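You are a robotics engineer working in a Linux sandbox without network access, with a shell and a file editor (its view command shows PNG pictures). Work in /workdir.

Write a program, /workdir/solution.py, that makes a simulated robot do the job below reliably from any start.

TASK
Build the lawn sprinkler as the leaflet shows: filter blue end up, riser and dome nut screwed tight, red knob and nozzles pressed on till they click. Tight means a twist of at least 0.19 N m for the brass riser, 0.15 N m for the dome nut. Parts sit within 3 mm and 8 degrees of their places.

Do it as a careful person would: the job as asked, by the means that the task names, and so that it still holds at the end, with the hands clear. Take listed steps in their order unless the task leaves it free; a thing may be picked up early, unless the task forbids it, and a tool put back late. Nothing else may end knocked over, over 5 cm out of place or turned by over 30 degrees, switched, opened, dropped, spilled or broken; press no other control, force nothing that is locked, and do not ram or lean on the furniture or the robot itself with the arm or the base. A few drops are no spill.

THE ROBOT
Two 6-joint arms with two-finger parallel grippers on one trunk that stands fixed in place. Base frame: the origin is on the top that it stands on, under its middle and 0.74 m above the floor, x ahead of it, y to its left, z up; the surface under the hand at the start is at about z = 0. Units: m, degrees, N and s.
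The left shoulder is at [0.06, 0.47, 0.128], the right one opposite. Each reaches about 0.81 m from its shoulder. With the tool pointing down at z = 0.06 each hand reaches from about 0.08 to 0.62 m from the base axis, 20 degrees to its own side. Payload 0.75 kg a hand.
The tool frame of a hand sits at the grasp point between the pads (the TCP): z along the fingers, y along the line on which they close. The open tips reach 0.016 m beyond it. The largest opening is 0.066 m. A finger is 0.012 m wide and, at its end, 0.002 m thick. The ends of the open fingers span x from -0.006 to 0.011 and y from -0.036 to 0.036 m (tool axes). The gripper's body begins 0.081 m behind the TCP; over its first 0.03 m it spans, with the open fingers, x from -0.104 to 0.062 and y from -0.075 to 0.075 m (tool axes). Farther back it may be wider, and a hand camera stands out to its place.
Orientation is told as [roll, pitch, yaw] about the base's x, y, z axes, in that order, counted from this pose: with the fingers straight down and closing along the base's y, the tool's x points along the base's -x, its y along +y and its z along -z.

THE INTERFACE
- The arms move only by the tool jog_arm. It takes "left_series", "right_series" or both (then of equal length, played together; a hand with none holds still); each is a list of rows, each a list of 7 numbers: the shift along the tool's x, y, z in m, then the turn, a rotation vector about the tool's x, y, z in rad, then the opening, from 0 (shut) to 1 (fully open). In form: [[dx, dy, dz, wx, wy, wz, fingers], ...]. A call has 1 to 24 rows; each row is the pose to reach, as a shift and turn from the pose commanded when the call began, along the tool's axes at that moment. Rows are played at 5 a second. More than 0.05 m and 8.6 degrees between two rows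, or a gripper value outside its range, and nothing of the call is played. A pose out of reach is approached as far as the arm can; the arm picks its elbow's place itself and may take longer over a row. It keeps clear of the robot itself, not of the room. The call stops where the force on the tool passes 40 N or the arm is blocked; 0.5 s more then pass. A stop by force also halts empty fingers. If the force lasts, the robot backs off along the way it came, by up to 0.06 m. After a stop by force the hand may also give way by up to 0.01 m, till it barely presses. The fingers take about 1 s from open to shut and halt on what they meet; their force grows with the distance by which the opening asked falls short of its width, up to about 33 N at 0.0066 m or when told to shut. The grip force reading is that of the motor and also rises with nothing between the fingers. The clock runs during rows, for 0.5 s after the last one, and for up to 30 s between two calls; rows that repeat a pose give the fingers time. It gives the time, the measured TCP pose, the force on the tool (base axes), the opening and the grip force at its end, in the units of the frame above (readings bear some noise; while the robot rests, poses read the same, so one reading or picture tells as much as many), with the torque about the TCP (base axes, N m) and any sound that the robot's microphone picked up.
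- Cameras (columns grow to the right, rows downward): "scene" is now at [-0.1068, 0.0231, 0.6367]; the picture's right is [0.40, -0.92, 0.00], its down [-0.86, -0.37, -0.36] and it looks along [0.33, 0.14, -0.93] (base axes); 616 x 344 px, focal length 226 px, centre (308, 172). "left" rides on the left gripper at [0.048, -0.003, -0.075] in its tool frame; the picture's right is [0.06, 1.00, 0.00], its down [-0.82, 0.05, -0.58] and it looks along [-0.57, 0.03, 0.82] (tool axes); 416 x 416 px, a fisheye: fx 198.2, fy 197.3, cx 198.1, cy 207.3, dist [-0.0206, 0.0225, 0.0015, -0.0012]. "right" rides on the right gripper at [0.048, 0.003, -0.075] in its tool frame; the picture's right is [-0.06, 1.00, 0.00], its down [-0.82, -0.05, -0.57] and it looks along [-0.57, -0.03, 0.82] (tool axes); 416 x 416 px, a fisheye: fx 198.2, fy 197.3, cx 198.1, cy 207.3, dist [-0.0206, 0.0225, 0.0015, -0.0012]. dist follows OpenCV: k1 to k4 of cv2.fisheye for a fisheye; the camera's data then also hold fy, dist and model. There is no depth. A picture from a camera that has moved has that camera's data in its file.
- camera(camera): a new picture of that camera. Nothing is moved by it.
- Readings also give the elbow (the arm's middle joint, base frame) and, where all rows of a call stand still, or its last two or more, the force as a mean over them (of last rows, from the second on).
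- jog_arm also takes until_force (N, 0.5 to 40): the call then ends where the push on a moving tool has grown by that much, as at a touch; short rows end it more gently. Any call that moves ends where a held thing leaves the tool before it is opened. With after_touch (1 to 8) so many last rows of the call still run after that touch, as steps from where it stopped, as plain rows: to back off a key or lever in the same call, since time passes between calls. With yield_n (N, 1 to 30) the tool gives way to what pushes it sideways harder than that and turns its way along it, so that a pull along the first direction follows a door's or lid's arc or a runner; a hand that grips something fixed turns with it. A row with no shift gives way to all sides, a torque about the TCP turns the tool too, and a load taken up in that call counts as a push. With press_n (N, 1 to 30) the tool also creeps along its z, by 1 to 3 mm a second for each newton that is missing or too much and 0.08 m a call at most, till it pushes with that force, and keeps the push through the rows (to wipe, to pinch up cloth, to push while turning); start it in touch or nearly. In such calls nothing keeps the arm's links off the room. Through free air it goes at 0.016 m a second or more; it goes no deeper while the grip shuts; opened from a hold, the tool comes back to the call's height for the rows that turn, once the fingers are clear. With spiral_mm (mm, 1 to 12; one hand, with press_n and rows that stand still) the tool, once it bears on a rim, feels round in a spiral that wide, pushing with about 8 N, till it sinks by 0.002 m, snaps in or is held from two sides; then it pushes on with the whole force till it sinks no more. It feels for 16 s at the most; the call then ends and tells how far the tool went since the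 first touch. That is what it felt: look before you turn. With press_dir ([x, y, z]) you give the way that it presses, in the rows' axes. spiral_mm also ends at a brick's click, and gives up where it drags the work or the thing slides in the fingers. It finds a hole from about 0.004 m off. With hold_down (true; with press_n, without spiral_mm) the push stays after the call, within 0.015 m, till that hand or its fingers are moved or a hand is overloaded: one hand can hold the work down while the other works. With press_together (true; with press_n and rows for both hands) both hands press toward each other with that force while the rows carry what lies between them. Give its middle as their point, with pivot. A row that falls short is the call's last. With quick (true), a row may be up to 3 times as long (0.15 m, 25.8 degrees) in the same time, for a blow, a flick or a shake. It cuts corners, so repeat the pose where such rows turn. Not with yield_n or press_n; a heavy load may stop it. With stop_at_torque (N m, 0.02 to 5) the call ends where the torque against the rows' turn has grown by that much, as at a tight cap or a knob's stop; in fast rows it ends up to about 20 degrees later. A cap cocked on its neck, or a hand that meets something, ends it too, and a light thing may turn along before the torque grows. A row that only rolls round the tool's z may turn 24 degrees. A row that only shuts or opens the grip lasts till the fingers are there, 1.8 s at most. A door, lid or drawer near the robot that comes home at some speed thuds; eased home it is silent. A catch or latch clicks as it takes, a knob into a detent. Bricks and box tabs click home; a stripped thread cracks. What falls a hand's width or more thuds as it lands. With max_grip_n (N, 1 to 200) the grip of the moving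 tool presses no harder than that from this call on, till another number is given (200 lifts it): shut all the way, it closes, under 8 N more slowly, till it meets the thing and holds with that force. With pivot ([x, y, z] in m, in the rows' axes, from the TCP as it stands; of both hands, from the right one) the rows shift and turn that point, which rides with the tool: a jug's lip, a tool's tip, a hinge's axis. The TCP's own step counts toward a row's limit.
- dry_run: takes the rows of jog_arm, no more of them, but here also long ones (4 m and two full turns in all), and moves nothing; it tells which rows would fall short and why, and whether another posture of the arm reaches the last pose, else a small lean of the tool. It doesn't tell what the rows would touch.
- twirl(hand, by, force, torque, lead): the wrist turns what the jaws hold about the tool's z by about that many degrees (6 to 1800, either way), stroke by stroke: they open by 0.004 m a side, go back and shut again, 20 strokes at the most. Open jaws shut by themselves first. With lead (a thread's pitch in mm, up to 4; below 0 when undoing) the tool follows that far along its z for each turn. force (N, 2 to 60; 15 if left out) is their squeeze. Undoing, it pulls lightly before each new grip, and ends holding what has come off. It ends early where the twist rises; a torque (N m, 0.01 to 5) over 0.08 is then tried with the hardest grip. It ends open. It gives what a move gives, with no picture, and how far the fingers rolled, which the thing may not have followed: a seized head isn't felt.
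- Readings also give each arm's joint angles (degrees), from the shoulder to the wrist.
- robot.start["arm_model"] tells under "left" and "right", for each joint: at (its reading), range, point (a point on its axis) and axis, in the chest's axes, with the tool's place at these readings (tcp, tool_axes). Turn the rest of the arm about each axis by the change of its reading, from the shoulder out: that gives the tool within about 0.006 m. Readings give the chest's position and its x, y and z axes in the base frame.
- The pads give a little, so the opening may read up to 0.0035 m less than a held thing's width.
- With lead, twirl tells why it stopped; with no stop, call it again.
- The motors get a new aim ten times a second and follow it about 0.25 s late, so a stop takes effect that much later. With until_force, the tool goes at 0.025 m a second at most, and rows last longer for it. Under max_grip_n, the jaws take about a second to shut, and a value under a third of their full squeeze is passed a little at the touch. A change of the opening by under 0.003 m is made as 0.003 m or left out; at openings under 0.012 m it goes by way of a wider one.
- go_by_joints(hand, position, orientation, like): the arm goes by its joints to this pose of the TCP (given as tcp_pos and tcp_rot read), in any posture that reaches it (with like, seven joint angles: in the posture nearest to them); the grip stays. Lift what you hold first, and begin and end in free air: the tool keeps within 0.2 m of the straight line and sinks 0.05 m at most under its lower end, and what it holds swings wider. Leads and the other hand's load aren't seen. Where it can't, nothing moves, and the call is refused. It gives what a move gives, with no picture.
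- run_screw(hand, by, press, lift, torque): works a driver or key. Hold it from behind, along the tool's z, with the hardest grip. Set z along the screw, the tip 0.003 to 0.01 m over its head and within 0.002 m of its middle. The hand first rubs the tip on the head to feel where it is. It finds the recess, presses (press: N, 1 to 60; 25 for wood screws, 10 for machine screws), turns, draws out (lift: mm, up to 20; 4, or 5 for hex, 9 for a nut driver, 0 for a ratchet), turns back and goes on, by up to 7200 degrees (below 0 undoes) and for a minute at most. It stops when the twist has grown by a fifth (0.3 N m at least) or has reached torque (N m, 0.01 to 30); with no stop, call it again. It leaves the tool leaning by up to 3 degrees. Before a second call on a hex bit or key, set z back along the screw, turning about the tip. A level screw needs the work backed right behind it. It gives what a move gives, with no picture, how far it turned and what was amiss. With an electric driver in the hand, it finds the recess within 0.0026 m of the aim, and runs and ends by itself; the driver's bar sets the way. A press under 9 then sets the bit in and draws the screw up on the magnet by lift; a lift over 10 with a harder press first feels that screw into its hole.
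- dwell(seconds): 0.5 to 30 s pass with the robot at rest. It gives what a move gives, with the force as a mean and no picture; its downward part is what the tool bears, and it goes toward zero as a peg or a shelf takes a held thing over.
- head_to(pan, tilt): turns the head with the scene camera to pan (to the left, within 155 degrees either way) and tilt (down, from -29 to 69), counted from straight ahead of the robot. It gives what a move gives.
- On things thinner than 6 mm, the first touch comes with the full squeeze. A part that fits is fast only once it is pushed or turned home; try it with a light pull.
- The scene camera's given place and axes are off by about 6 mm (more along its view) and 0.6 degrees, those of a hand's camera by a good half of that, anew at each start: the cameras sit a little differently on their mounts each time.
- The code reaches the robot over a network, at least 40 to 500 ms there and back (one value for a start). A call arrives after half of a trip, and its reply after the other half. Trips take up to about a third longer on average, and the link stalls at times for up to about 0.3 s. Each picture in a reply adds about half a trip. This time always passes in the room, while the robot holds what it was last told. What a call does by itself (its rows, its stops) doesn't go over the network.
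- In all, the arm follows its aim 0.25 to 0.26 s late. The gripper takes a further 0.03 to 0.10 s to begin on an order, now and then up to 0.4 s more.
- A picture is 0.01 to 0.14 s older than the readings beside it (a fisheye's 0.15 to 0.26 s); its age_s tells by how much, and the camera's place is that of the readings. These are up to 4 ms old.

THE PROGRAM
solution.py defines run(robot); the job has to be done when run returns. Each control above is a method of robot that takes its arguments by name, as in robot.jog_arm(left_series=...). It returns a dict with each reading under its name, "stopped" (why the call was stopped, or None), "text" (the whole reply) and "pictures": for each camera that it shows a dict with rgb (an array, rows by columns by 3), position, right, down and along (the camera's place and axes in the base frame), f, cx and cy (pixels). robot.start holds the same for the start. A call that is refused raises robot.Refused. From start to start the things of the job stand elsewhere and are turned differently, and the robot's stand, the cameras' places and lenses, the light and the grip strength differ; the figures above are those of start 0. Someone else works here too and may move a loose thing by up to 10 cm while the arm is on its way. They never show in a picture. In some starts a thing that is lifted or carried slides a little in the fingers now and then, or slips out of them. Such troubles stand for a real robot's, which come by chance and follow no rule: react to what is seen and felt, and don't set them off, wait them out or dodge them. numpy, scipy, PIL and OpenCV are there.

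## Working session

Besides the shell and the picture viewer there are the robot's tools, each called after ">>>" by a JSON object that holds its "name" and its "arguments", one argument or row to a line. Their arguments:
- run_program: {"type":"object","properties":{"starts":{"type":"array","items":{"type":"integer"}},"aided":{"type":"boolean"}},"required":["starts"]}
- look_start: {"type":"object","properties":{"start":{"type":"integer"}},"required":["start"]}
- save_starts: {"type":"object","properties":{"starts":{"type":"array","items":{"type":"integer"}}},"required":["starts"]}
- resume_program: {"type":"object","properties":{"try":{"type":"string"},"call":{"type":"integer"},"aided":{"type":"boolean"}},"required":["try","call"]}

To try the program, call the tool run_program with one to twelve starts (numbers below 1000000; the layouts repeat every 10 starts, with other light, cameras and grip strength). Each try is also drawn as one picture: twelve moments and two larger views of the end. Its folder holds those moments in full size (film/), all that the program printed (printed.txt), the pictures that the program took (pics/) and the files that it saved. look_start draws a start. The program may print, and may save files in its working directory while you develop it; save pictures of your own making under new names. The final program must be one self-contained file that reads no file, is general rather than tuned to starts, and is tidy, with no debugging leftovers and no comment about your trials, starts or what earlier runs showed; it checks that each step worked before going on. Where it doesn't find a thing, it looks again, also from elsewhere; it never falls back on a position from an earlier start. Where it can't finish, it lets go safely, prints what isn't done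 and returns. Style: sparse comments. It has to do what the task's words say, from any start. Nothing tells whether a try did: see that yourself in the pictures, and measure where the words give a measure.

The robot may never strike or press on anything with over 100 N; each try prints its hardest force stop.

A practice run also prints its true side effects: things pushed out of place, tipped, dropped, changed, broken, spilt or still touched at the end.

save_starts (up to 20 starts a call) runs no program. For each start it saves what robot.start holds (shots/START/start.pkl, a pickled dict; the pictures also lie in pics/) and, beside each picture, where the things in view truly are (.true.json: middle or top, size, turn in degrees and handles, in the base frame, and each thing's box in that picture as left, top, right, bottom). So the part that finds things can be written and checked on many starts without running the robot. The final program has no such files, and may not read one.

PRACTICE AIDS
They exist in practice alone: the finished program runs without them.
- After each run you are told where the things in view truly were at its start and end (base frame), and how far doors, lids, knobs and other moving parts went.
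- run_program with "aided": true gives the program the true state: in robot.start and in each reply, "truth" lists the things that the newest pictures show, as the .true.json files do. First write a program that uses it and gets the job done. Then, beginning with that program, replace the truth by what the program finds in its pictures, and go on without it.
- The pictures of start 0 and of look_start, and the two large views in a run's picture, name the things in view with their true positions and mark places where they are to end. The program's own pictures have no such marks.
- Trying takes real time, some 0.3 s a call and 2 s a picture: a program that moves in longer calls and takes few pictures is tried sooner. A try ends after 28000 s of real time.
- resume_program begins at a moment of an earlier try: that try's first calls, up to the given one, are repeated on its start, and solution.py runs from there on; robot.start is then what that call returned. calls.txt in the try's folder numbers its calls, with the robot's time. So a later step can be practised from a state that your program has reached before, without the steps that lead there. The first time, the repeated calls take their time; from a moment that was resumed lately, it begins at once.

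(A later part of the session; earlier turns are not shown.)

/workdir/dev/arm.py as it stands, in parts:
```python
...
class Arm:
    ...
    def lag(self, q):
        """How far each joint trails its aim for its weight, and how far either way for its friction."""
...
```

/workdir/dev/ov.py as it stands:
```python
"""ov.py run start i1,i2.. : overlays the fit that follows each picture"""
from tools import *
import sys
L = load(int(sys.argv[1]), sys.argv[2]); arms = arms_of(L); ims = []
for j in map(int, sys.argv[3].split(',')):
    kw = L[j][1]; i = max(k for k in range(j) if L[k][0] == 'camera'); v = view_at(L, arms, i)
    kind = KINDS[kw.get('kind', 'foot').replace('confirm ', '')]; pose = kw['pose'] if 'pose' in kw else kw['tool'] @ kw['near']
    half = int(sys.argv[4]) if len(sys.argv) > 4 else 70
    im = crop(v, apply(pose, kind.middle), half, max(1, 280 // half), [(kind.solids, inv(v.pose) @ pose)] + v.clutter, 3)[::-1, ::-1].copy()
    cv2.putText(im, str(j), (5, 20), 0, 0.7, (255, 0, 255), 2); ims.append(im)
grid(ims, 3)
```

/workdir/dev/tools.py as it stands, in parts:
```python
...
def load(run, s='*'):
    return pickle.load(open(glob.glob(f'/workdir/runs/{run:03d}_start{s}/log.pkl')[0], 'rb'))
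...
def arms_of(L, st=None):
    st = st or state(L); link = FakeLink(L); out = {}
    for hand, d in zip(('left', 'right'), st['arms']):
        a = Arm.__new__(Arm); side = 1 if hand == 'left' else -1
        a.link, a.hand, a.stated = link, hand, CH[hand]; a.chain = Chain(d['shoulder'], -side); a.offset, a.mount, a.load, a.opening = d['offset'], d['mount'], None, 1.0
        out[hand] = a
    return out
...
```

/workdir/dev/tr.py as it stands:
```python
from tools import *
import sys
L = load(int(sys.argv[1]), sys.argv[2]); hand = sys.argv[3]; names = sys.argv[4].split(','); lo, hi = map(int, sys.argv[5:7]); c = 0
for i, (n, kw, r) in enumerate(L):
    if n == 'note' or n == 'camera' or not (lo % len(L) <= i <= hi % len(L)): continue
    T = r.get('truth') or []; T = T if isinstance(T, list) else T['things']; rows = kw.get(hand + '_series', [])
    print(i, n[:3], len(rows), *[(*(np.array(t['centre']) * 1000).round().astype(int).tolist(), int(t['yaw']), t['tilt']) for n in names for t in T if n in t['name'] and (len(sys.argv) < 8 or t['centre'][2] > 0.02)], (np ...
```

```bash
cd /workdir/dev; export PYTHONPATH=$PYTHONPATH:.; head -c 900 ../runs/030_start11/printed.txt; echo; python3 notes.py 30 11 inhand,foot,mark,events 480 1300 | grep -v confirm | cut -c1-130 | head -70
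```

```text
take riser l 110 1.8; set [39. 24.] ; take riser l -45 1.9; set [38. 24.] up; take riser l 0 0.4; left [ 0.1 -0.   5.2]; r 234 3.4; r 299 3.1; r 304 1.7; -93:0.36; -93:0.39; (362, 110, 91, -172, 0) (347, 125, 23, 134, 0); rise 0.4 0.68; the riser is in place
take bush l -10 1.5; left [ 0.3 -0.4  0.6]; (362, 110, 98, 28, 0) (347, 125, 23, 134, 0); rise 0.8 0.7; the bush is in place
take rotor l 0 0.4; left [ 0.2 -0.3  0.4]; (372, 96, 118, -143, 0) (347, 125, 23, 134, 0); rise -0.1 0.82; the rotor is in place
take bush r -17 1.1; set [31. -0.] up; take bush l 5 1.1; caught [ 1.4 -1.2 21.2]; left [-0.8  0.7  0. ]; (361, 110, 134, 109, 0) (362, 109, 98, 28, 0) (347, 125, 23, 134, 0); rise -0.2 0.9; the bush is in place
take dome nut r -5 0.8; set [28.  3.] up; take dome nut l 0 1.0; the left arm was held up: stopped in row 5 (left hand): the held thing left the tool; the commanded pose is no
489 inhand bush [0.62 0.63] 116 wide -0.4 0.0 2.3 -0.2 -19.5 -0.0 near -0.1 -0.1 -0.2 0.2 -1.0 -0.3
490 foot  q0.87 s0.00 n177 0.6 -0.3 0.1 0.1 -0.1 0.1
491 foot rotor q0.95 s0.00 n300 -0.9 -0.2 -0.3 0.1 -0.2 0.1
492 mark bush q1.00 s0.00 n45 -1.4 -0.2 0.4 0.1 -0.4 -0.0 whole -1.2 -0.3 -0.1 0.1 -0.4 -0.0
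509 jog_arm stopped in row 3 (left hand): it sank and bears again, or is held from two sides; the commanded pose is now the measur
517 foot  q0.94 s0.00 n95 -0.9 0.3 0.5 0.0 -0.1 0.0
518 foot rotor q0.86 s0.00 n285 -0.1 -0.9 -0.5 0.2 -0.0 -0.0
519 mark bush q0.97 s0.00 n38 -0.6 -0.8 -0.4 0.2 -0.2 0.0 whole -0.4 -0.9 -0.2 0.2 -0.3 0.0
548 inhand dome nut [0.72 0.69] 86 wide -0.3 -0.2 1.1 -0.0 -3.7 -0.0 near 0.3 -0.1 0.6 -0.1 -0.5 -0.1
589 jog_arm stopped in row 5 (left hand): the held thing left the tool; the commanded pose is now the measured one []
642 inhand dome nut [0.57 0.55] 94 wide 3.0 -0.2 -6.4 -0.2 -6.4 -0.6 near 2.0 0.3 -1.6 -0.4 -1.2 -0.7
700 inhand dome nut [0.71 0.65] 76 wide 1.0 -0.1 -0.2 0.1 18.8 0.5 near 0.0 -0.1 -1.0 -0.0 1.8 -0.5
734 inhand dome nut [0.62 0.51] 112 wide 1.7 -0.3 -3.5 -0.1 -14.8 -0.2 near -0.0 -0.0 -0.6 -0.1 -0.2 -0.0
735 foot  q0.65 s0.00 n134 0.3 -0.4 -0.1 -0.0 -0.0 -0.0
736 foot rotor q0.90 s0.00 n278 -0.6 -0.3 -0.3 0.2 -0.3 -19.5
737 mark dome nut q0.99 s0.00 n14 -1.9 -0.5 -0.1 0.1 -0.5 0.1 whole -1.2 -0.4 -0.2 0.1 -0.5 0.1
755 inhand dome nut [0.64 0.56] 73 wide 0.3 -0.1 -1.4 -0.0 -0.8 -0.1 near 0.1 -0.1 -1.1 -0.1 0.2 -0.4
756 foot  q0.72 s0.00 n126 0.0 -0.2 0.2 -0.1 0.0 0.0
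757 foot rotor q0.92 s0.00 n274 -0.8 -0.3 -0.3 0.1 -0.3 -0.0
758 mark dome nut q0.99 s0.00 n14 -2.0 -0.5 -0.1 0.1 -0.5 0.0 whole -1.4 -0.4 -0.2 0.1 -0.5 0.0
778 inhand dome nut [0.77 0.63] 61 wide -0.4 0.1 -0.7 -0.0 1.9 -0.2 near -0.0 0.1 -1.1 -0.2 0.6 -1.1
779 foot  q0.76 s0.00 n124 0.0 -0.2 0.3 -0.0 -0.0 0.0
780 foot rotor q0.89 s0.00 n279 -0.8 -0.2 -0.3 0.1 -0.3 0.0
781 mark dome nut q1.00 s0.00 n14 -2.0 -0.3 -0.0 0.1 -0.5 0.1 whole -1.4 -0.2 -0.2 0.1 -0.5 0.1
793 inhand dome nut [0.61 0.6 ] 67 wide -0.1 -0.0 -1.5 -0.1 -4.7 -0.3 near -0.1 -0.0 -1.0 -0.2 0.3 -0.7
794 foot  q0.74 s0.00 n129 0.4 0.1 -0.2 -0.0 0.0 -0.0
795 foot rotor q0.91 s0.00 n278 -0.9 -0.3 -0.5 0.1 -0.3 0.0
796 mark dome nut q0.99 s0.00 n14 -2.0 -0.4 -0.3 0.1 -0.5 0.0 whole -1.5 -0.3 -0.4 0.1 -0.5 0.0
814 inhand dome nut [0.68 0.69] 79 wide -0.0 -0.1 -2.1 0.0 -5.7 0.1 near 0.2 -0.0 -1.7 0.0 -0.1 0.1
815 foot  q0.75 s0.00 n124 -0.0 -0.2 -0.0 -0.1 -0.0 -0.0
816 foot rotor q0.89 s0.00 n284 -0.9 -0.1 -0.2 0.1 -0.3 0.1
817 mark dome nut q0.99 s0.00 n15 -1.8 -0.5 0.1 0.1 -0.6 0.0 whole -1.5 -0.2 -0.1 0.1 -0.6 0.0
845 inhand dome nut [0.73 0.7 ] 94 wide -4.1 0.1 -0.3 -0.0 -17.5 -0.0 near -1.7 -0.1 -1.6 -0.1 -0.7 -0.5
888 inhand dome nut [0.67 0.6 ] 103 wide 2.1 -0.2 -4.2 -0.5 -13.7 -1.3 near 0.2 0.0 -1.2 -0.3 0.0 -0.0
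889 foot  q0.85 s0.00 n188 1.1 -0.4 -0.1 0.1 0.0 0.2
890 foot rotor q0.94 s0.00 n267 -0.9 0.3 -0.3 0.2 -0.2 -6.0
891 mark dome nut q0.97 s0.00 n15 -1.5 0.2 -0.3 -0.0 -0.4 -0.1 whole -1.3 0.2 -0.1 -0.0 -0.4 -0.1
914 inhand dome nut [0.64 0.63] 97 wide 0.2 -0.1 -0.3 -0.3 -0.1 -1.2 near 0.2 -0.1 -0.2 -0.3 0.2 -1.2
915 foot  q0.87 s0.00 n189 0.0 0.2 0.0 0.0 0.0 0.1
916 foot rotor q0.94 s0.00 n285 -0.7 -0.6 -0.4 0.2 -0.3 -0.1
917 mark dome nut q0.95 s0.00 n16 -1.4 -0.4 -0.4 0.3 -0.4 -0.1 whole -1.2 -0.7 -0.2 0.3 -0.4 -0.1
935 inhand dome nut [0.67 0.65] 83 wide 0.2 0.0 -0.8 -0.1 0.6 -0.4 near 0.3 -0.1 -0.9 -0.3 -0.4 -1.0
936 foot  q0.89 s0.00 n188 0.2 -0.1 0.1 0.1 0.0 -0.0
937 foot rotor q0.94 s0.00 n290 -0.7 -0.5 -0.4 0.2 -0.3 0.0
938 mark dome nut q0.99 s0.00 n15 -1.4 -0.3 -0.4 0.3 -0.4 -0.1 whole -1.2 -0.7 -0.2 0.3 -0.4 -0.1
961 inhand dome nut [0.54 0.45] 84 wide -3.0 0.3 1.9 0.0 8.7 0.1 near -1.8 0.0 -0.1 0.0 0.3 0.1
962 foot  q0.65 s0.00 n183 1.3 1.4 3.1 0.0 0.0 0.9
963 foot rotor q0.17 s0.00 n294 0.3 -1.8 0.2 0.0 -0.0 -13.7
964 mark dome nut q0.00 s0.00 n12 -0.2 -2.2 0.8 0.7 -0.2 0.0 whole -0.2 -2.2 0.8 0.7 -0.2 0.0
1123 jog_arm stopped in row 4 (left hand): the torque grew by the amount asked; the commanded pose is now the measured one []
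1132 foot  q0.78 s0.00 n190 -1.4 -3.3 0.2 0.2 0.2 -4.4
1133 foot rotor q0.86 s0.00 n225 -1.3 -0.3 -0.8 0.1 -0.2 13.2
1134 mark dome nut q0.00 s0.00 n0 -1.5 -0.3 -0.6 0.1 -0.6 0.2 whole -1.5 -0.3 -0.6 0.1 -0.6 0.2
1161 inhand nozzle [0.97 0.95] 79 wide -1.1 0.1 -0.3 -0.0 3.9 -0.5 near -1.1 0.1 0.1 0.0 0.8 -0.6
1203 inhand nozzle [0.93 0.8 ] 51 wide 3.3 -0.1 -3.5 -0.1 13.1 -1.3 near 1.3 0.4 0.4 -0.2 6.0 -4.3
1241 inhand nozzle [0.94 0.94] 70 wide 0.4 -0.1 0.1 0.5 0.1 -0.0 near 0.4 -0.1 0.1 0.4 0.1 0.0
1242 foot  q0.85 s0.00 n157 -0.3 -0.6 -0.2 0.0 -0.0 -0.7
1243 foot rotor q0.85 s0.00 n219 -1.3 0.5 -0.2 0.1 -0.2 1.0
1244 mark nozzle q0.96 s0.00 n32 -1.4 0.6 -1.1 -0.0 -0.6 -0.1 whole -1.4 0.5 -0.7 -0.0 -0.6 -0.1
1282 foot  q0.90 s0.00 n187 -0.9 -0.0 0.1 0.2 0.1 -0.3
1283 foot rotor q0.83 s0.00 n185 0.1 -0.2 -0.6 0.0 0.1 0.5
1284 mark nozzle q0.00 s0.00 n0 -0.1 -0.3 -0.1 0.1 -0.1 0.1 whole -0.1 -0.3 -0.1 0.1 -0.1 0.1
```

```bash
cd /workdir/dev; export PYTHONPATH=$PYTHONPATH:.; python3 ov.py 30 11 734,814,961,1241,1244,1284 70 2>&1 | tail -3; python3 tr.py 30 11 left nut,foot 732 760 | cut -c1-150 | sed -n '1p;6,30p' | awk 'NR%2==1'; echo; python3 tr.py 30 11 left nut,foot 940 990 | cut -c1-170 | awk 'NR%2==1'
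```

```text
732 jog 17 (375, 135, 168, 108, 1) (347, 125, 23, 134, 0) [376.6 135.9 174.3] 105.2 [-1.8, 2.1, -1.0] -0.02 0.0272 
748 jog 2 (362, 110, 158, 108, 0) (347, 125, 23, 134, 0) [362.8 110.4 164.8] 108.1 [4.5, -5.3, 4.5] -0.03 0.0272 
751 go_ 0 (362, 110, 158, 109, 0) (347, 125, 23, 134, 0) [362.8 110.3 163.5] 108.9 [-0.2, -0.1, 1.6] -0.01 0.0272 
753 jog 7 (374, 131, 168, 108, 0) (347, 125, 23, 134, 0) [374.8 131.8 173.4] 105.0 [4.2, -5.5, 0.8] 0.04 0.0272 

941 jog 2 (364, 107, 162, -13, 2) (348, 124, 23, 133, 0) [364.  106.2 166.4] -41.5 [3.4, -4.4, 0.2] 0.04 0.0269 
945 jog 2 (365, 108, 163, -13, 2) (348, 124, 23, 133, 0) [365.4 107.1 167.5] -41.8 [-2.8, 3.2, -2.1] 0.01 0.0269 
949 jog 2 (365, 108, 163, -13, 2) (348, 124, 23, 133, 0) [365.3 107.  167.7] -41.7 [2.7, -3.9, 0.2] -0.02 0.0269 
952 jog 2 (365, 108, 159, -13, 1) (348, 124, 23, 133, 0) [365.5 106.7 163.2] -41.6 [4.1, -3.0, 2.0] -0.06 0.0269 
956 jog 3 (363, 109, 158, -21, 0) (348, 124, 23, 133, 0) [362.9 107.7 159.8] -41.6 [-0.6, 2.3, 11.3] -0.07 0.0254 
958 jog 5 (363, 109, 158, -22, 0) (348, 124, 23, 133, 0) [363.2 107.3 160.1] -41.6 [-6.1, 5.1, -12.9] 0.02 0.0253 
965 jog 6 (365, 108, 159, -22, 1) (351, 123, 24, 132, 0) [365.2 106.2 160.7] -41.8 [7.5, -10.3, -6.0] 0.06 0.0253 
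969 jog 2 (363, 109, 160, -23, 1) (350, 123, 24, 131, 1) [363.3 107.3 161.7] -42.2 [8.6, -12.5, -6.3] 0.03 0.0253 
973 jog 2 (362, 110, 160, -23, 1) (349, 123, 24, 130, 1) [362.5 108.3 161.9] -42.6 [2.6, -6.4, -8.3] 0.02 0.0253 
976 jog 2 (362, 110, 160, -24, 1) (349, 123, 24, 130, 1) [362.1 107.9 161.6] -43.0 [5.1, -11.0, -3.7] 0.04 0.0253 
980 jog 3 (363, 107, 158, -25, 0) (349, 123, 23, 130, 0) [362.9 105.4 159.3] -43.4 [-4.7, 2.7, 9.6] 0.05 0.0253 
983 jog 4 (362, 107, 158, -25, 0) (349, 123, 23, 130, 0) [362.7 105.4 159.3] -43.5 [-1.4, 1.2, 2.4] -0.02 0.0253 
985 jog 4 (362, 107, 158, -140, 0) (349, 123, 23, 130, 0) [362.2 106.2 158.5] -158.2 [0.0, 1.0, -2.3] 0.02 0.0253 
987 jog 7 (363, 107, 158, -140, 0) (349, 123, 23, 130, 0) [361.6 106.7 158.3] -47.9 [-1.9, 2.6, -1.5] -0.04 0.0434 
989 jog 7 (363, 107, 158, -140, 0) (349, 123, 23, 130, 0) [362.6 105.8 158.9] 141.8 [-0.3, 0.6, -0.8] -0.06 0.0434 
```

View /tmp/a.png

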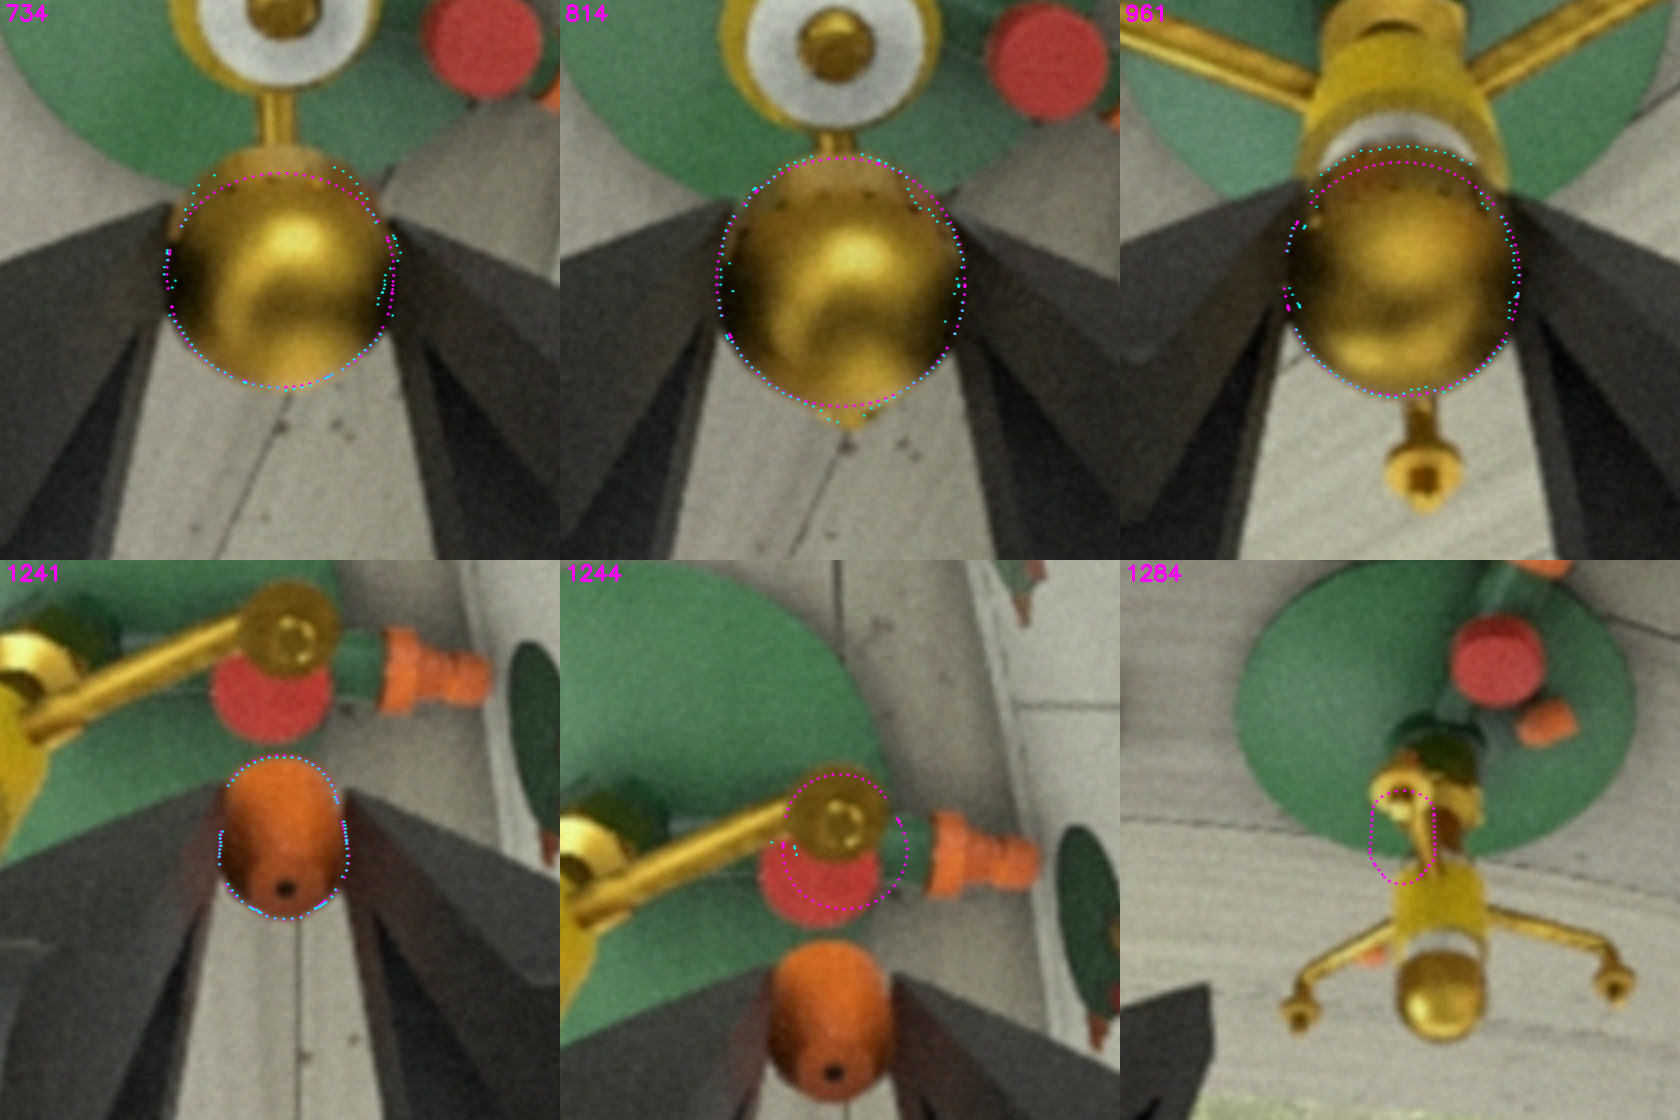

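```bash
cd /workdir/dev; export PYTHONPATH=$PYTHONPATH:.; python3 tr.py 30 11 left nozzle,rotor 1238 1280 1 | cut -c1-210 | awk 'NR%2==1 || NR>12'; python3 notes.py 30 11 creep 1240 1275;  echo; python3 tr.py 30 11 left nut 583 592 | cut -c1-130;  python3 tr.py 30 11 left nut 636 665 | cut -c1-130 | awk 'NR%3==1'; python3 - <<'E'
from tools import *
L = load(30, 11)
for i,(n,kw,r) in enumerate(L):
    if 'spiral_mm' in kw: print(i, r['stopped'][25:90], [l[:200] for l in r['text'].split('\n') if 'first touch' in l and 'stopped' not in l])
print(L[1270][2]['text'][:600] if L[1270][0]!='note' else '')
E
```

```text
1238 jog 8 (454, 243, 45, 49, 0) (364, 90, 118, -173, 0) [454.2 243.9  56.7] 119.0 [0.4, 0.7, -1.5] -0.02 0.015 
1245 jog 6 (300, 136, 155, -2, 1) (364, 90, 118, -173, 0) [302.1 136.3 165.2] 92.6 [0.8, -1.1, 1.7] -0.05 0.015 
1249 jog 2 (300, 135, 152, -2, 1) (364, 90, 118, -173, 0) [301.5 134.6 162.7] 92.8 [-3.4, 3.2, -2.1] -0.04 0.015 
1253 jog 2 (301, 132, 150, -2, 1) (364, 90, 118, -173, 0) [302.5 132.  160.8] 92.9 [0.2, -1.1, 1.7] -0.05 0.015 
1256 go_ 0 (300, 131, 141, -3, 1) (365, 90, 119, -172, 4) [302.  130.9 151. ] 92.1 [0.5, 1.3, 3.3] -0.04 0.015 
1259 jog 4 (300, 130, 141, -3, 1) (365, 90, 119, -171, 4) [301.8 130.5 150.7] 92.1 [-0.4, 0.4, 8.9] 0.01 0.015 
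1261 jog 4 (300, 130, 140, -3, 1) (365, 90, 119, -171, 4) [301.9 130.3 150.1] 92.1 [0.5, -0.7, 20.5] -0.02 0.015 
1262 jog 4 (300, 130, 140, -3, 2) (365, 90, 119, -171, 4) [302.  130.5 149.9] 92.1 [-0.1, -0.8, 23.3] 0.01 0.015 
1263 jog 4 (301, 131, 141, -3, 2) (365, 90, 119, -172, 3) [302.5 131.  151.2] 92.2 [-1.2, 0.9, -0.4] -0.02 0.015 
1264 jog 2 (307, 130, 142, -45, 41) (365, 90, 118, -172, 0) [301.3 130.2 151.6] 92.1 [0.5, -0.8, 0.1] 0.01 0.028 
1265 jog 9 (370, 152, 25, -16, 77) (365, 90, 118, -172, 0) [301.3 129.7 197.1] 92.2 [0.2, 0.4, -2.3] -0.03 0.028  heard: thud
1266 jog 18 (370, 152, 25, -16, 77) (365, 90, 118, -172, 0) [294.8 581.2 440.7] -1.8 [1.0, -0.7, -2.8] 0.04 0.028 
1267 jog 0 (370, 152, 25, -16, 77) (365, 90, 118, -172, 0) [294.1 581.4 441.9] -1.8 [0.3, -0.7, -0.9] 0.05 0.028 
1268 jog 0 (370, 152, 25, -16, 77) (365, 90, 118, -172, 0) [293.9 581.5 442.4] -1.8 [0.8, -1.3, -0.2] 0.01 0.028 
1272 jog 0 (370, 152, 25, -16, 77) (365, 90, 118, -172, 0) [293.6 581.6 442.9] -1.8 [0.5, 0.7, -0.6] -0.01 0.028 
1273 jog 0 (370, 152, 25, -16, 77) (365, 90, 118, -172, 0) [293.4 581.6 443.2] -1.8 [0.4, -0.5, 0.8] 0.0 0.028 
1274 jog 0 (370, 152, 25, -16, 77) (365, 90, 118, -172, 0) [293.3 581.6 443.3] -1.8 [0.0, 0.3, 0.0] 0.0 0.028 
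1275 jog 20 (370, 152, 25, -16, 77) (365, 90, 118, -172, 0) [358.5 206.4 114.8] 102.1 [0.0, -0.1, 0.5] -0.1 0.0659 
1279 jog 24 (370, 152, 25, -16, 77) (365, 90, 118, -172, 0) [254.5 169.1 248.7] 37.8 [1.4, -2.4, 1.8] -0.02 0.0659 
1280 jog 2 (370, 152, 25, -16, 77) (365, 90, 118, -172, 0) [254.3 169.4 248.3] 37.8 [1.0, -2.5, 1.5] 0.02 0.0659 
1257 creep -0.6,-2.0,-0.0 | 0.2,-2.1,-0.0 | 0.1,-0.5,-0.0 | -1.2,1.9,-15.7 | -1.0,2.3,-13.8

583 jog 2 (276, 31, 12, -31, 0) [277.4  31.   20.1] -67.5 [0.3, 0.0, 1.6] -0.06 0.043 
585 jog 2 (276, 31, 12, -31, 0) [277.6  31.   18.6] -67.5 [0.1, 0.6, 1.1] 0.0 0.043 
587 jog 2 (276, 31, 12, -31, 0) [277.   31.7  17.5] -68.0 [0.7, -0.4, 7.7] -0.03 0.0269 
588 jog 8 (275, 33, 45, -31, 0) [275.8  33.   51.7] -68.2 [-1.1, -0.7, -4.0] -0.02 0.0269 
589 jog 24 (291, 47, 13, -42, 124) [292.   27.2 137.9] -54.0 [-0.4, 0.7, -2.6] -0.06 0.0 stopped in row 5 (left hand): the held th
590 go_ 0 (291, 47, 13, -42, 124) [292.2  27.  138. ] -54.0 [-0.3, 0.3, -1.2] 0.02 0.0 
591 jog 2 (291, 47, 13, -42, 124) [292.9  27.2 138.1] -54.0 [0.1, -1.4, -0.1] -0.02 0.04 
592 jog 9 (291, 47, 13, -42, 124) [289.4  33.  182.2] -54.0 [-0.2, 0.6, -2.3] 0.01 0.04 
637 jog 2 (291, 46, 13, -44, 124) [286.4  44.   20.9] -75.8 [-1.7, 2.3, -1.1] -0.05 0.0291 
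640 jog 16 (413, 243, 42, 126, 122) [419.  243.3  51. ] 57.0 [0.1, -0.1, 0.6] -0.05 0.0291 
646 jog 2 (416, 241, 13, 117, 121) [421.9 242.   21.4] 50.3 [-1.5, 0.7, 14.6] -0.01 0.0291 
650 jog 24 (410, 235, 13, 162, 124) [416.2 237.9  65.4] -38.1 [0.3, -0.7, 0.6] 0.03 0.0442 
656 jog 18 (410, 235, 13, 162, 124) [292.6 582.3 443. ] -2.4 [0.3, 0.3, -3.0] -0.03 0.0442 
662 jog 19 (410, 235, 13, 162, 124) [440.1 155.8 122.1] -10.3 [-0.6, 0.3, 0.9] 0.02 0.0659 
509 nd): it sank and bears again, or is held from two sides; the comm ['the left tool went since the first touch: [-0.0022, 0.0015, -0.0096]']Traceback (most recent call last):
  File "<stdin>", line 4, in <module>
TypeError: 'NoneType' object is not subscriptable
```

```bash
cd /workdir/dev; export PYTHONPATH=$PYTHONPATH:.; python3 notes.py 30 11 creep 0 1275 | awk 'length>150' | cut -c1-330 | head -12; python3 - <<'E'
from tools import *
L = load(30, 11)
for i,(n,kw,r) in enumerate(L):
    if 'spiral_mm' in kw: print(i, (r['stopped'] or '')[31:70], [l[-34:] for l in r['text'].split('\n') if 'first touch' in l and 'stopped' not in l])
arms = arms_of(L); a = arms['left']; aim = None
for i in range(1245, 1256):
    n, kw, r = L[i]
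    if n == 'jog_arm': a.link.reading = r; print(i, a.read, np.array(kw['left_series'][-1][:3]) * 1000, a.lag(a.read)[1])
E
python3 ov.py 30 11 $(python3 notes.py 30 11 refresh,spot 600 695 | awk '{print $1}' | sed -n '1p;5p;9p;$p' | paste -sd,) 40;  python3 notes.py 30 11 refresh,spot 600 695 | cut -c1-100
```

```text
138 creep -1.3,-1.8,-0.0 | -0.0,-0.4,-0.0 | -0.4,0.2,-28.4 | 0.0,-0.1,-25.1 | 0.2,-0.1,-21.4 | 0.1,0.1,-18.6 | -0.1,0.4,-17.5 | -0.0,0.0,-14.2 | -0.2,0.2,-11.4 | -0.2,0.2,-9.5 | -0.2,0.1,-6.7 | -0.0,0.1,-5.2 | -0.1,0.1,-5.2 | -0.1,0.0,-5.2
206 creep 1.8,-0.4,0.7 | 1.8,-0.3,-2.1 | -0.0,-1.0,-1.3 | -0.8,0.0,-0.3 | -0.5,-0.3,-0.4 | 2.1,-0.8,1.4 | -0.1,-0.7,-1.2 | -0.7,-0.1,-1.3 | -1.0,0.3,-1.3 | -0.9,0.7,-0.7 | 1.8,0.8,-0.7 | -0.7,0.9,-0.6 | -0.4,0.4,-0.2
301 creep -0.6,-0.6,-0.0 | 0.4,-0.9,-0.0 | 0.2,-0.1,-0.0 | -1.1,1.2,-60.6 | -0.5,0.9,-56.5 | -0.2,0.4,-54.3 | -0.2,0.4,-50.6 | 0.4,0.0,-47.5 | -0.0,0.2,-45.1 | 0.1,0.2,-41.8 | 0.4,0.1,-38.6 | 0.1,-0.0,-35.7 | -0.1,0.1,-33.9 | -0.2,0.0,-31.5 | -0.2,0.9,-28.8 | -0.3,0.7,-24.9 | -0.2,0.8,-22.1 | 0.2,0.0,-17.9 | 0.1,-0.2,-16.1 | 0.2
408 creep -2.3,-0.5,-0.0 | 0.2,-0.4,-0.0 | 0.3,-0.7,-50.1 | 1.0,0.1,-46.6 | 0.9,0.2,-43.4 | -0.2,1.3,-42.8 | -0.2,1.4,-40.4 | -0.2,1.2,-37.4 | 0.4,0.3,-33.3 | 0.3,0.1,-30.5 | -0.1,0.4,-28.5 | 0.3,-0.1,-24.8 | -0.1,0.5,-22.9 | -0.4,0.4,-19.8 | -0.5,0.2,-16.9 | -0.1,-0.1,-13.9 | -0.1,0.4,-12.0 | -0.4,0.4,-10.0 | -0.3,0.4,-7.2 | -0
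1132 creep 0.4,-1.4,4.0 | 0.2,-1.6,2.4 | -0.3,-0.6,-1.0 | -0.6,-0.3,-0.2 | -0.7,-0.0,-0.3 | -0.4,-1.7,0.6 | -0.6,-0.9,0.6 | -0.8,-0.5,0.1 | -0.7,-0.5,0.0 | -1.2,0.5,0.0 | -2.5,0.8,-1.5 | -1.0,-1.0,1.2 | -0.5,-1.3,1.1 | -0.5,-1.2,-0.0 | -0.2,0.2,-0.1 | -0.4,-0.9,1.0 | -0.7,0.1,-0.9 | -0.7,0.2,-1.0 | -0.7,0.3,-1.1 | -0.9,0.5,-1.0 
509 t sank and bears again, or is held from [' touch: [-0.0022, 0.0015, -0.0096]']
750  [' touch: [0.0001, -0.0002, -0.0014]']
773  [' touch: [0.0001, -0.0002, -0.0013]']
788  [' touch: [-0.0021, 0.0013, -0.0023]']
809  ['touch: [-0.0001, -0.0003, -0.0014]']
828  ['rst touch: [0.0, -0.0003, -0.0011]']
909  ['t touch: [0.0001, -0.0002, -0.001]']
930  ['t touch: [0.0001, -0.0002, -0.001]']
956  [' touch: [-0.0026, 0.0011, -0.0035]']
980  ['irst touch: [0.0002, 0.0, -0.0008]']
1255  ['t touch: [0.0003, 0.0003, -0.0002]']
1245 [54.4  11.1  87.7  -0.75 81.31 92.61] [21.29 -0.85  2.43] [0.22 0.62 0.45 0.15 0.1  0.3 ]
1247 [54.48 11.68 87.39 -0.74 81.89 92.7 ] [ 1.3  -3.28 -3.69] [0.22 0.63 0.45 0.15 0.1  0.3 ]
1249 [54.59 11.93 87.03 -0.73 81.99 92.8 ] [ 0.8  -1.25  0.02] [0.22 0.63 0.45 0.15 0.1  0.3 ]
1251 [54.63 11.96 86.98 -0.73 81.34 92.92] [0.05 2.28 4.28] [0.22 0.63 0.45 0.15 0.1  0.3 ]
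1253 [54.68 11.95 87.37 -0.71 80.81 92.9 ] [-0.5   0.41  3.01] [0.22 0.63 0.45 0.15 0.1  0.3 ]
1255 [54.54 12.53 88.51 -0.09 79.28 91.98] [0. 0. 0.] [0.22 0.63 0.45 0.15 0.1  0.3 ]
601 spot foot 0.70 q0.88 [362.42 108.85  -0.21] [ 0. -0.  1.]
602 spot foot 0.63 q0.88 [362.42 108.85  -0.21] [ 0. -0.  1.]
607 spot dome nut 1.00 q0.54 [288.45  46.61   0.52] [-0.  0.  1.]
608 spot dome nut 0.90 q0.57 [293.42  52.72  14.15] [-0.8 -0.6  0. ]
609 spot dome nut 0.86 q0.21 [281.88  28.14  14.18] [0.2  0.98 0.  ]
610 spot dome nut 0.49 q0.54 [288.42  46.61   0.52] [-0.  0.  1.]
615 spot dome nut 0.95 q0.55 [288.53  46.61   0.38] [-0.  0.  1.]
616 spot dome nut 0.82 q0.55 [282.49  54.67  13.73] [ 0.59 -0.81  0.  ]
617 spot dome nut 0.79 q0.22 [296.74  31.42  14.37] [-0.44  0.9   0.  ]
618 spot dome nut 0.40 q0.55 [288.49  46.61   0.33] [-0.  0.  1.]
623 refresh dome nut q0.63 s0.92 n60 -0.8 0.0 0.6 0.0 0.0 0.0
627 refresh dome nut q0.60 s0.90 n84 0.3 -0.1 0.5 -0.0 0.0 0.0
653 refresh dome nut q0.46 s0.83 n70 -4.9 -3.1 -0.6 0.0 0.0 -0.0
654 refresh dome nut q0.48 s0.85 n71 -5.0 -4.5 0.6 0.0 0.0 0.0
659 spot foot 0.64 q0.91 [361.34 109.11   0.64] [-0. -0.  1.]
660 spot foot 0.62 q0.89 [361.36 109.12   0.69] [-0.  0.  1.]
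664 spot foot 0.57 q0.59 [361.39 109.11   0.35] [-0. -0.  1.]
665 spot foot 0.56 q0.60 [361.41 109.11   0.32] [-0. -0.  1.]
668 spot dome nut 0.99 q0.60 [411.91 232.34   0.03] [ 0. -0.  1.]
669 spot dome nut 0.89 q0.66 [416.11 223.99  14.66] [-0.41  0.91  0.  ]
670 spot dome nut 0.85 q0.17 [419.45 250.14  14.2 ] [-0.54 -0.84  0.  ]
671 spot dome nut 0.42 q0.61 [411.92 232.32   0.06] [ 0. -0.  1.]
674 spot dome nut 0.98 q0.59 [411.52 232.26   0.86] [0. 0. 1.]
675 spot dome nut 0.87 q0.71 [414.95 223.78  15.3 ] [-0.32  0.95  0.  ]
676 spot dome nut 0.82 q0.32 [407.97 240.48  14.55] [ 0.34 -0.94 -0.  ]
677 spot dome nut 0.47 q0.58 [411.79 232.21   0.56] [0. 0. 1.]
680 refresh dome nut q0.69 s0.97 n92 -3.7 3.0 1.9 -0.0 -0.0 -16.8
685 refresh dome nut q0.66 s0.95 n106 1.9 1.4 0.1 0.0 0.0 4.2
```

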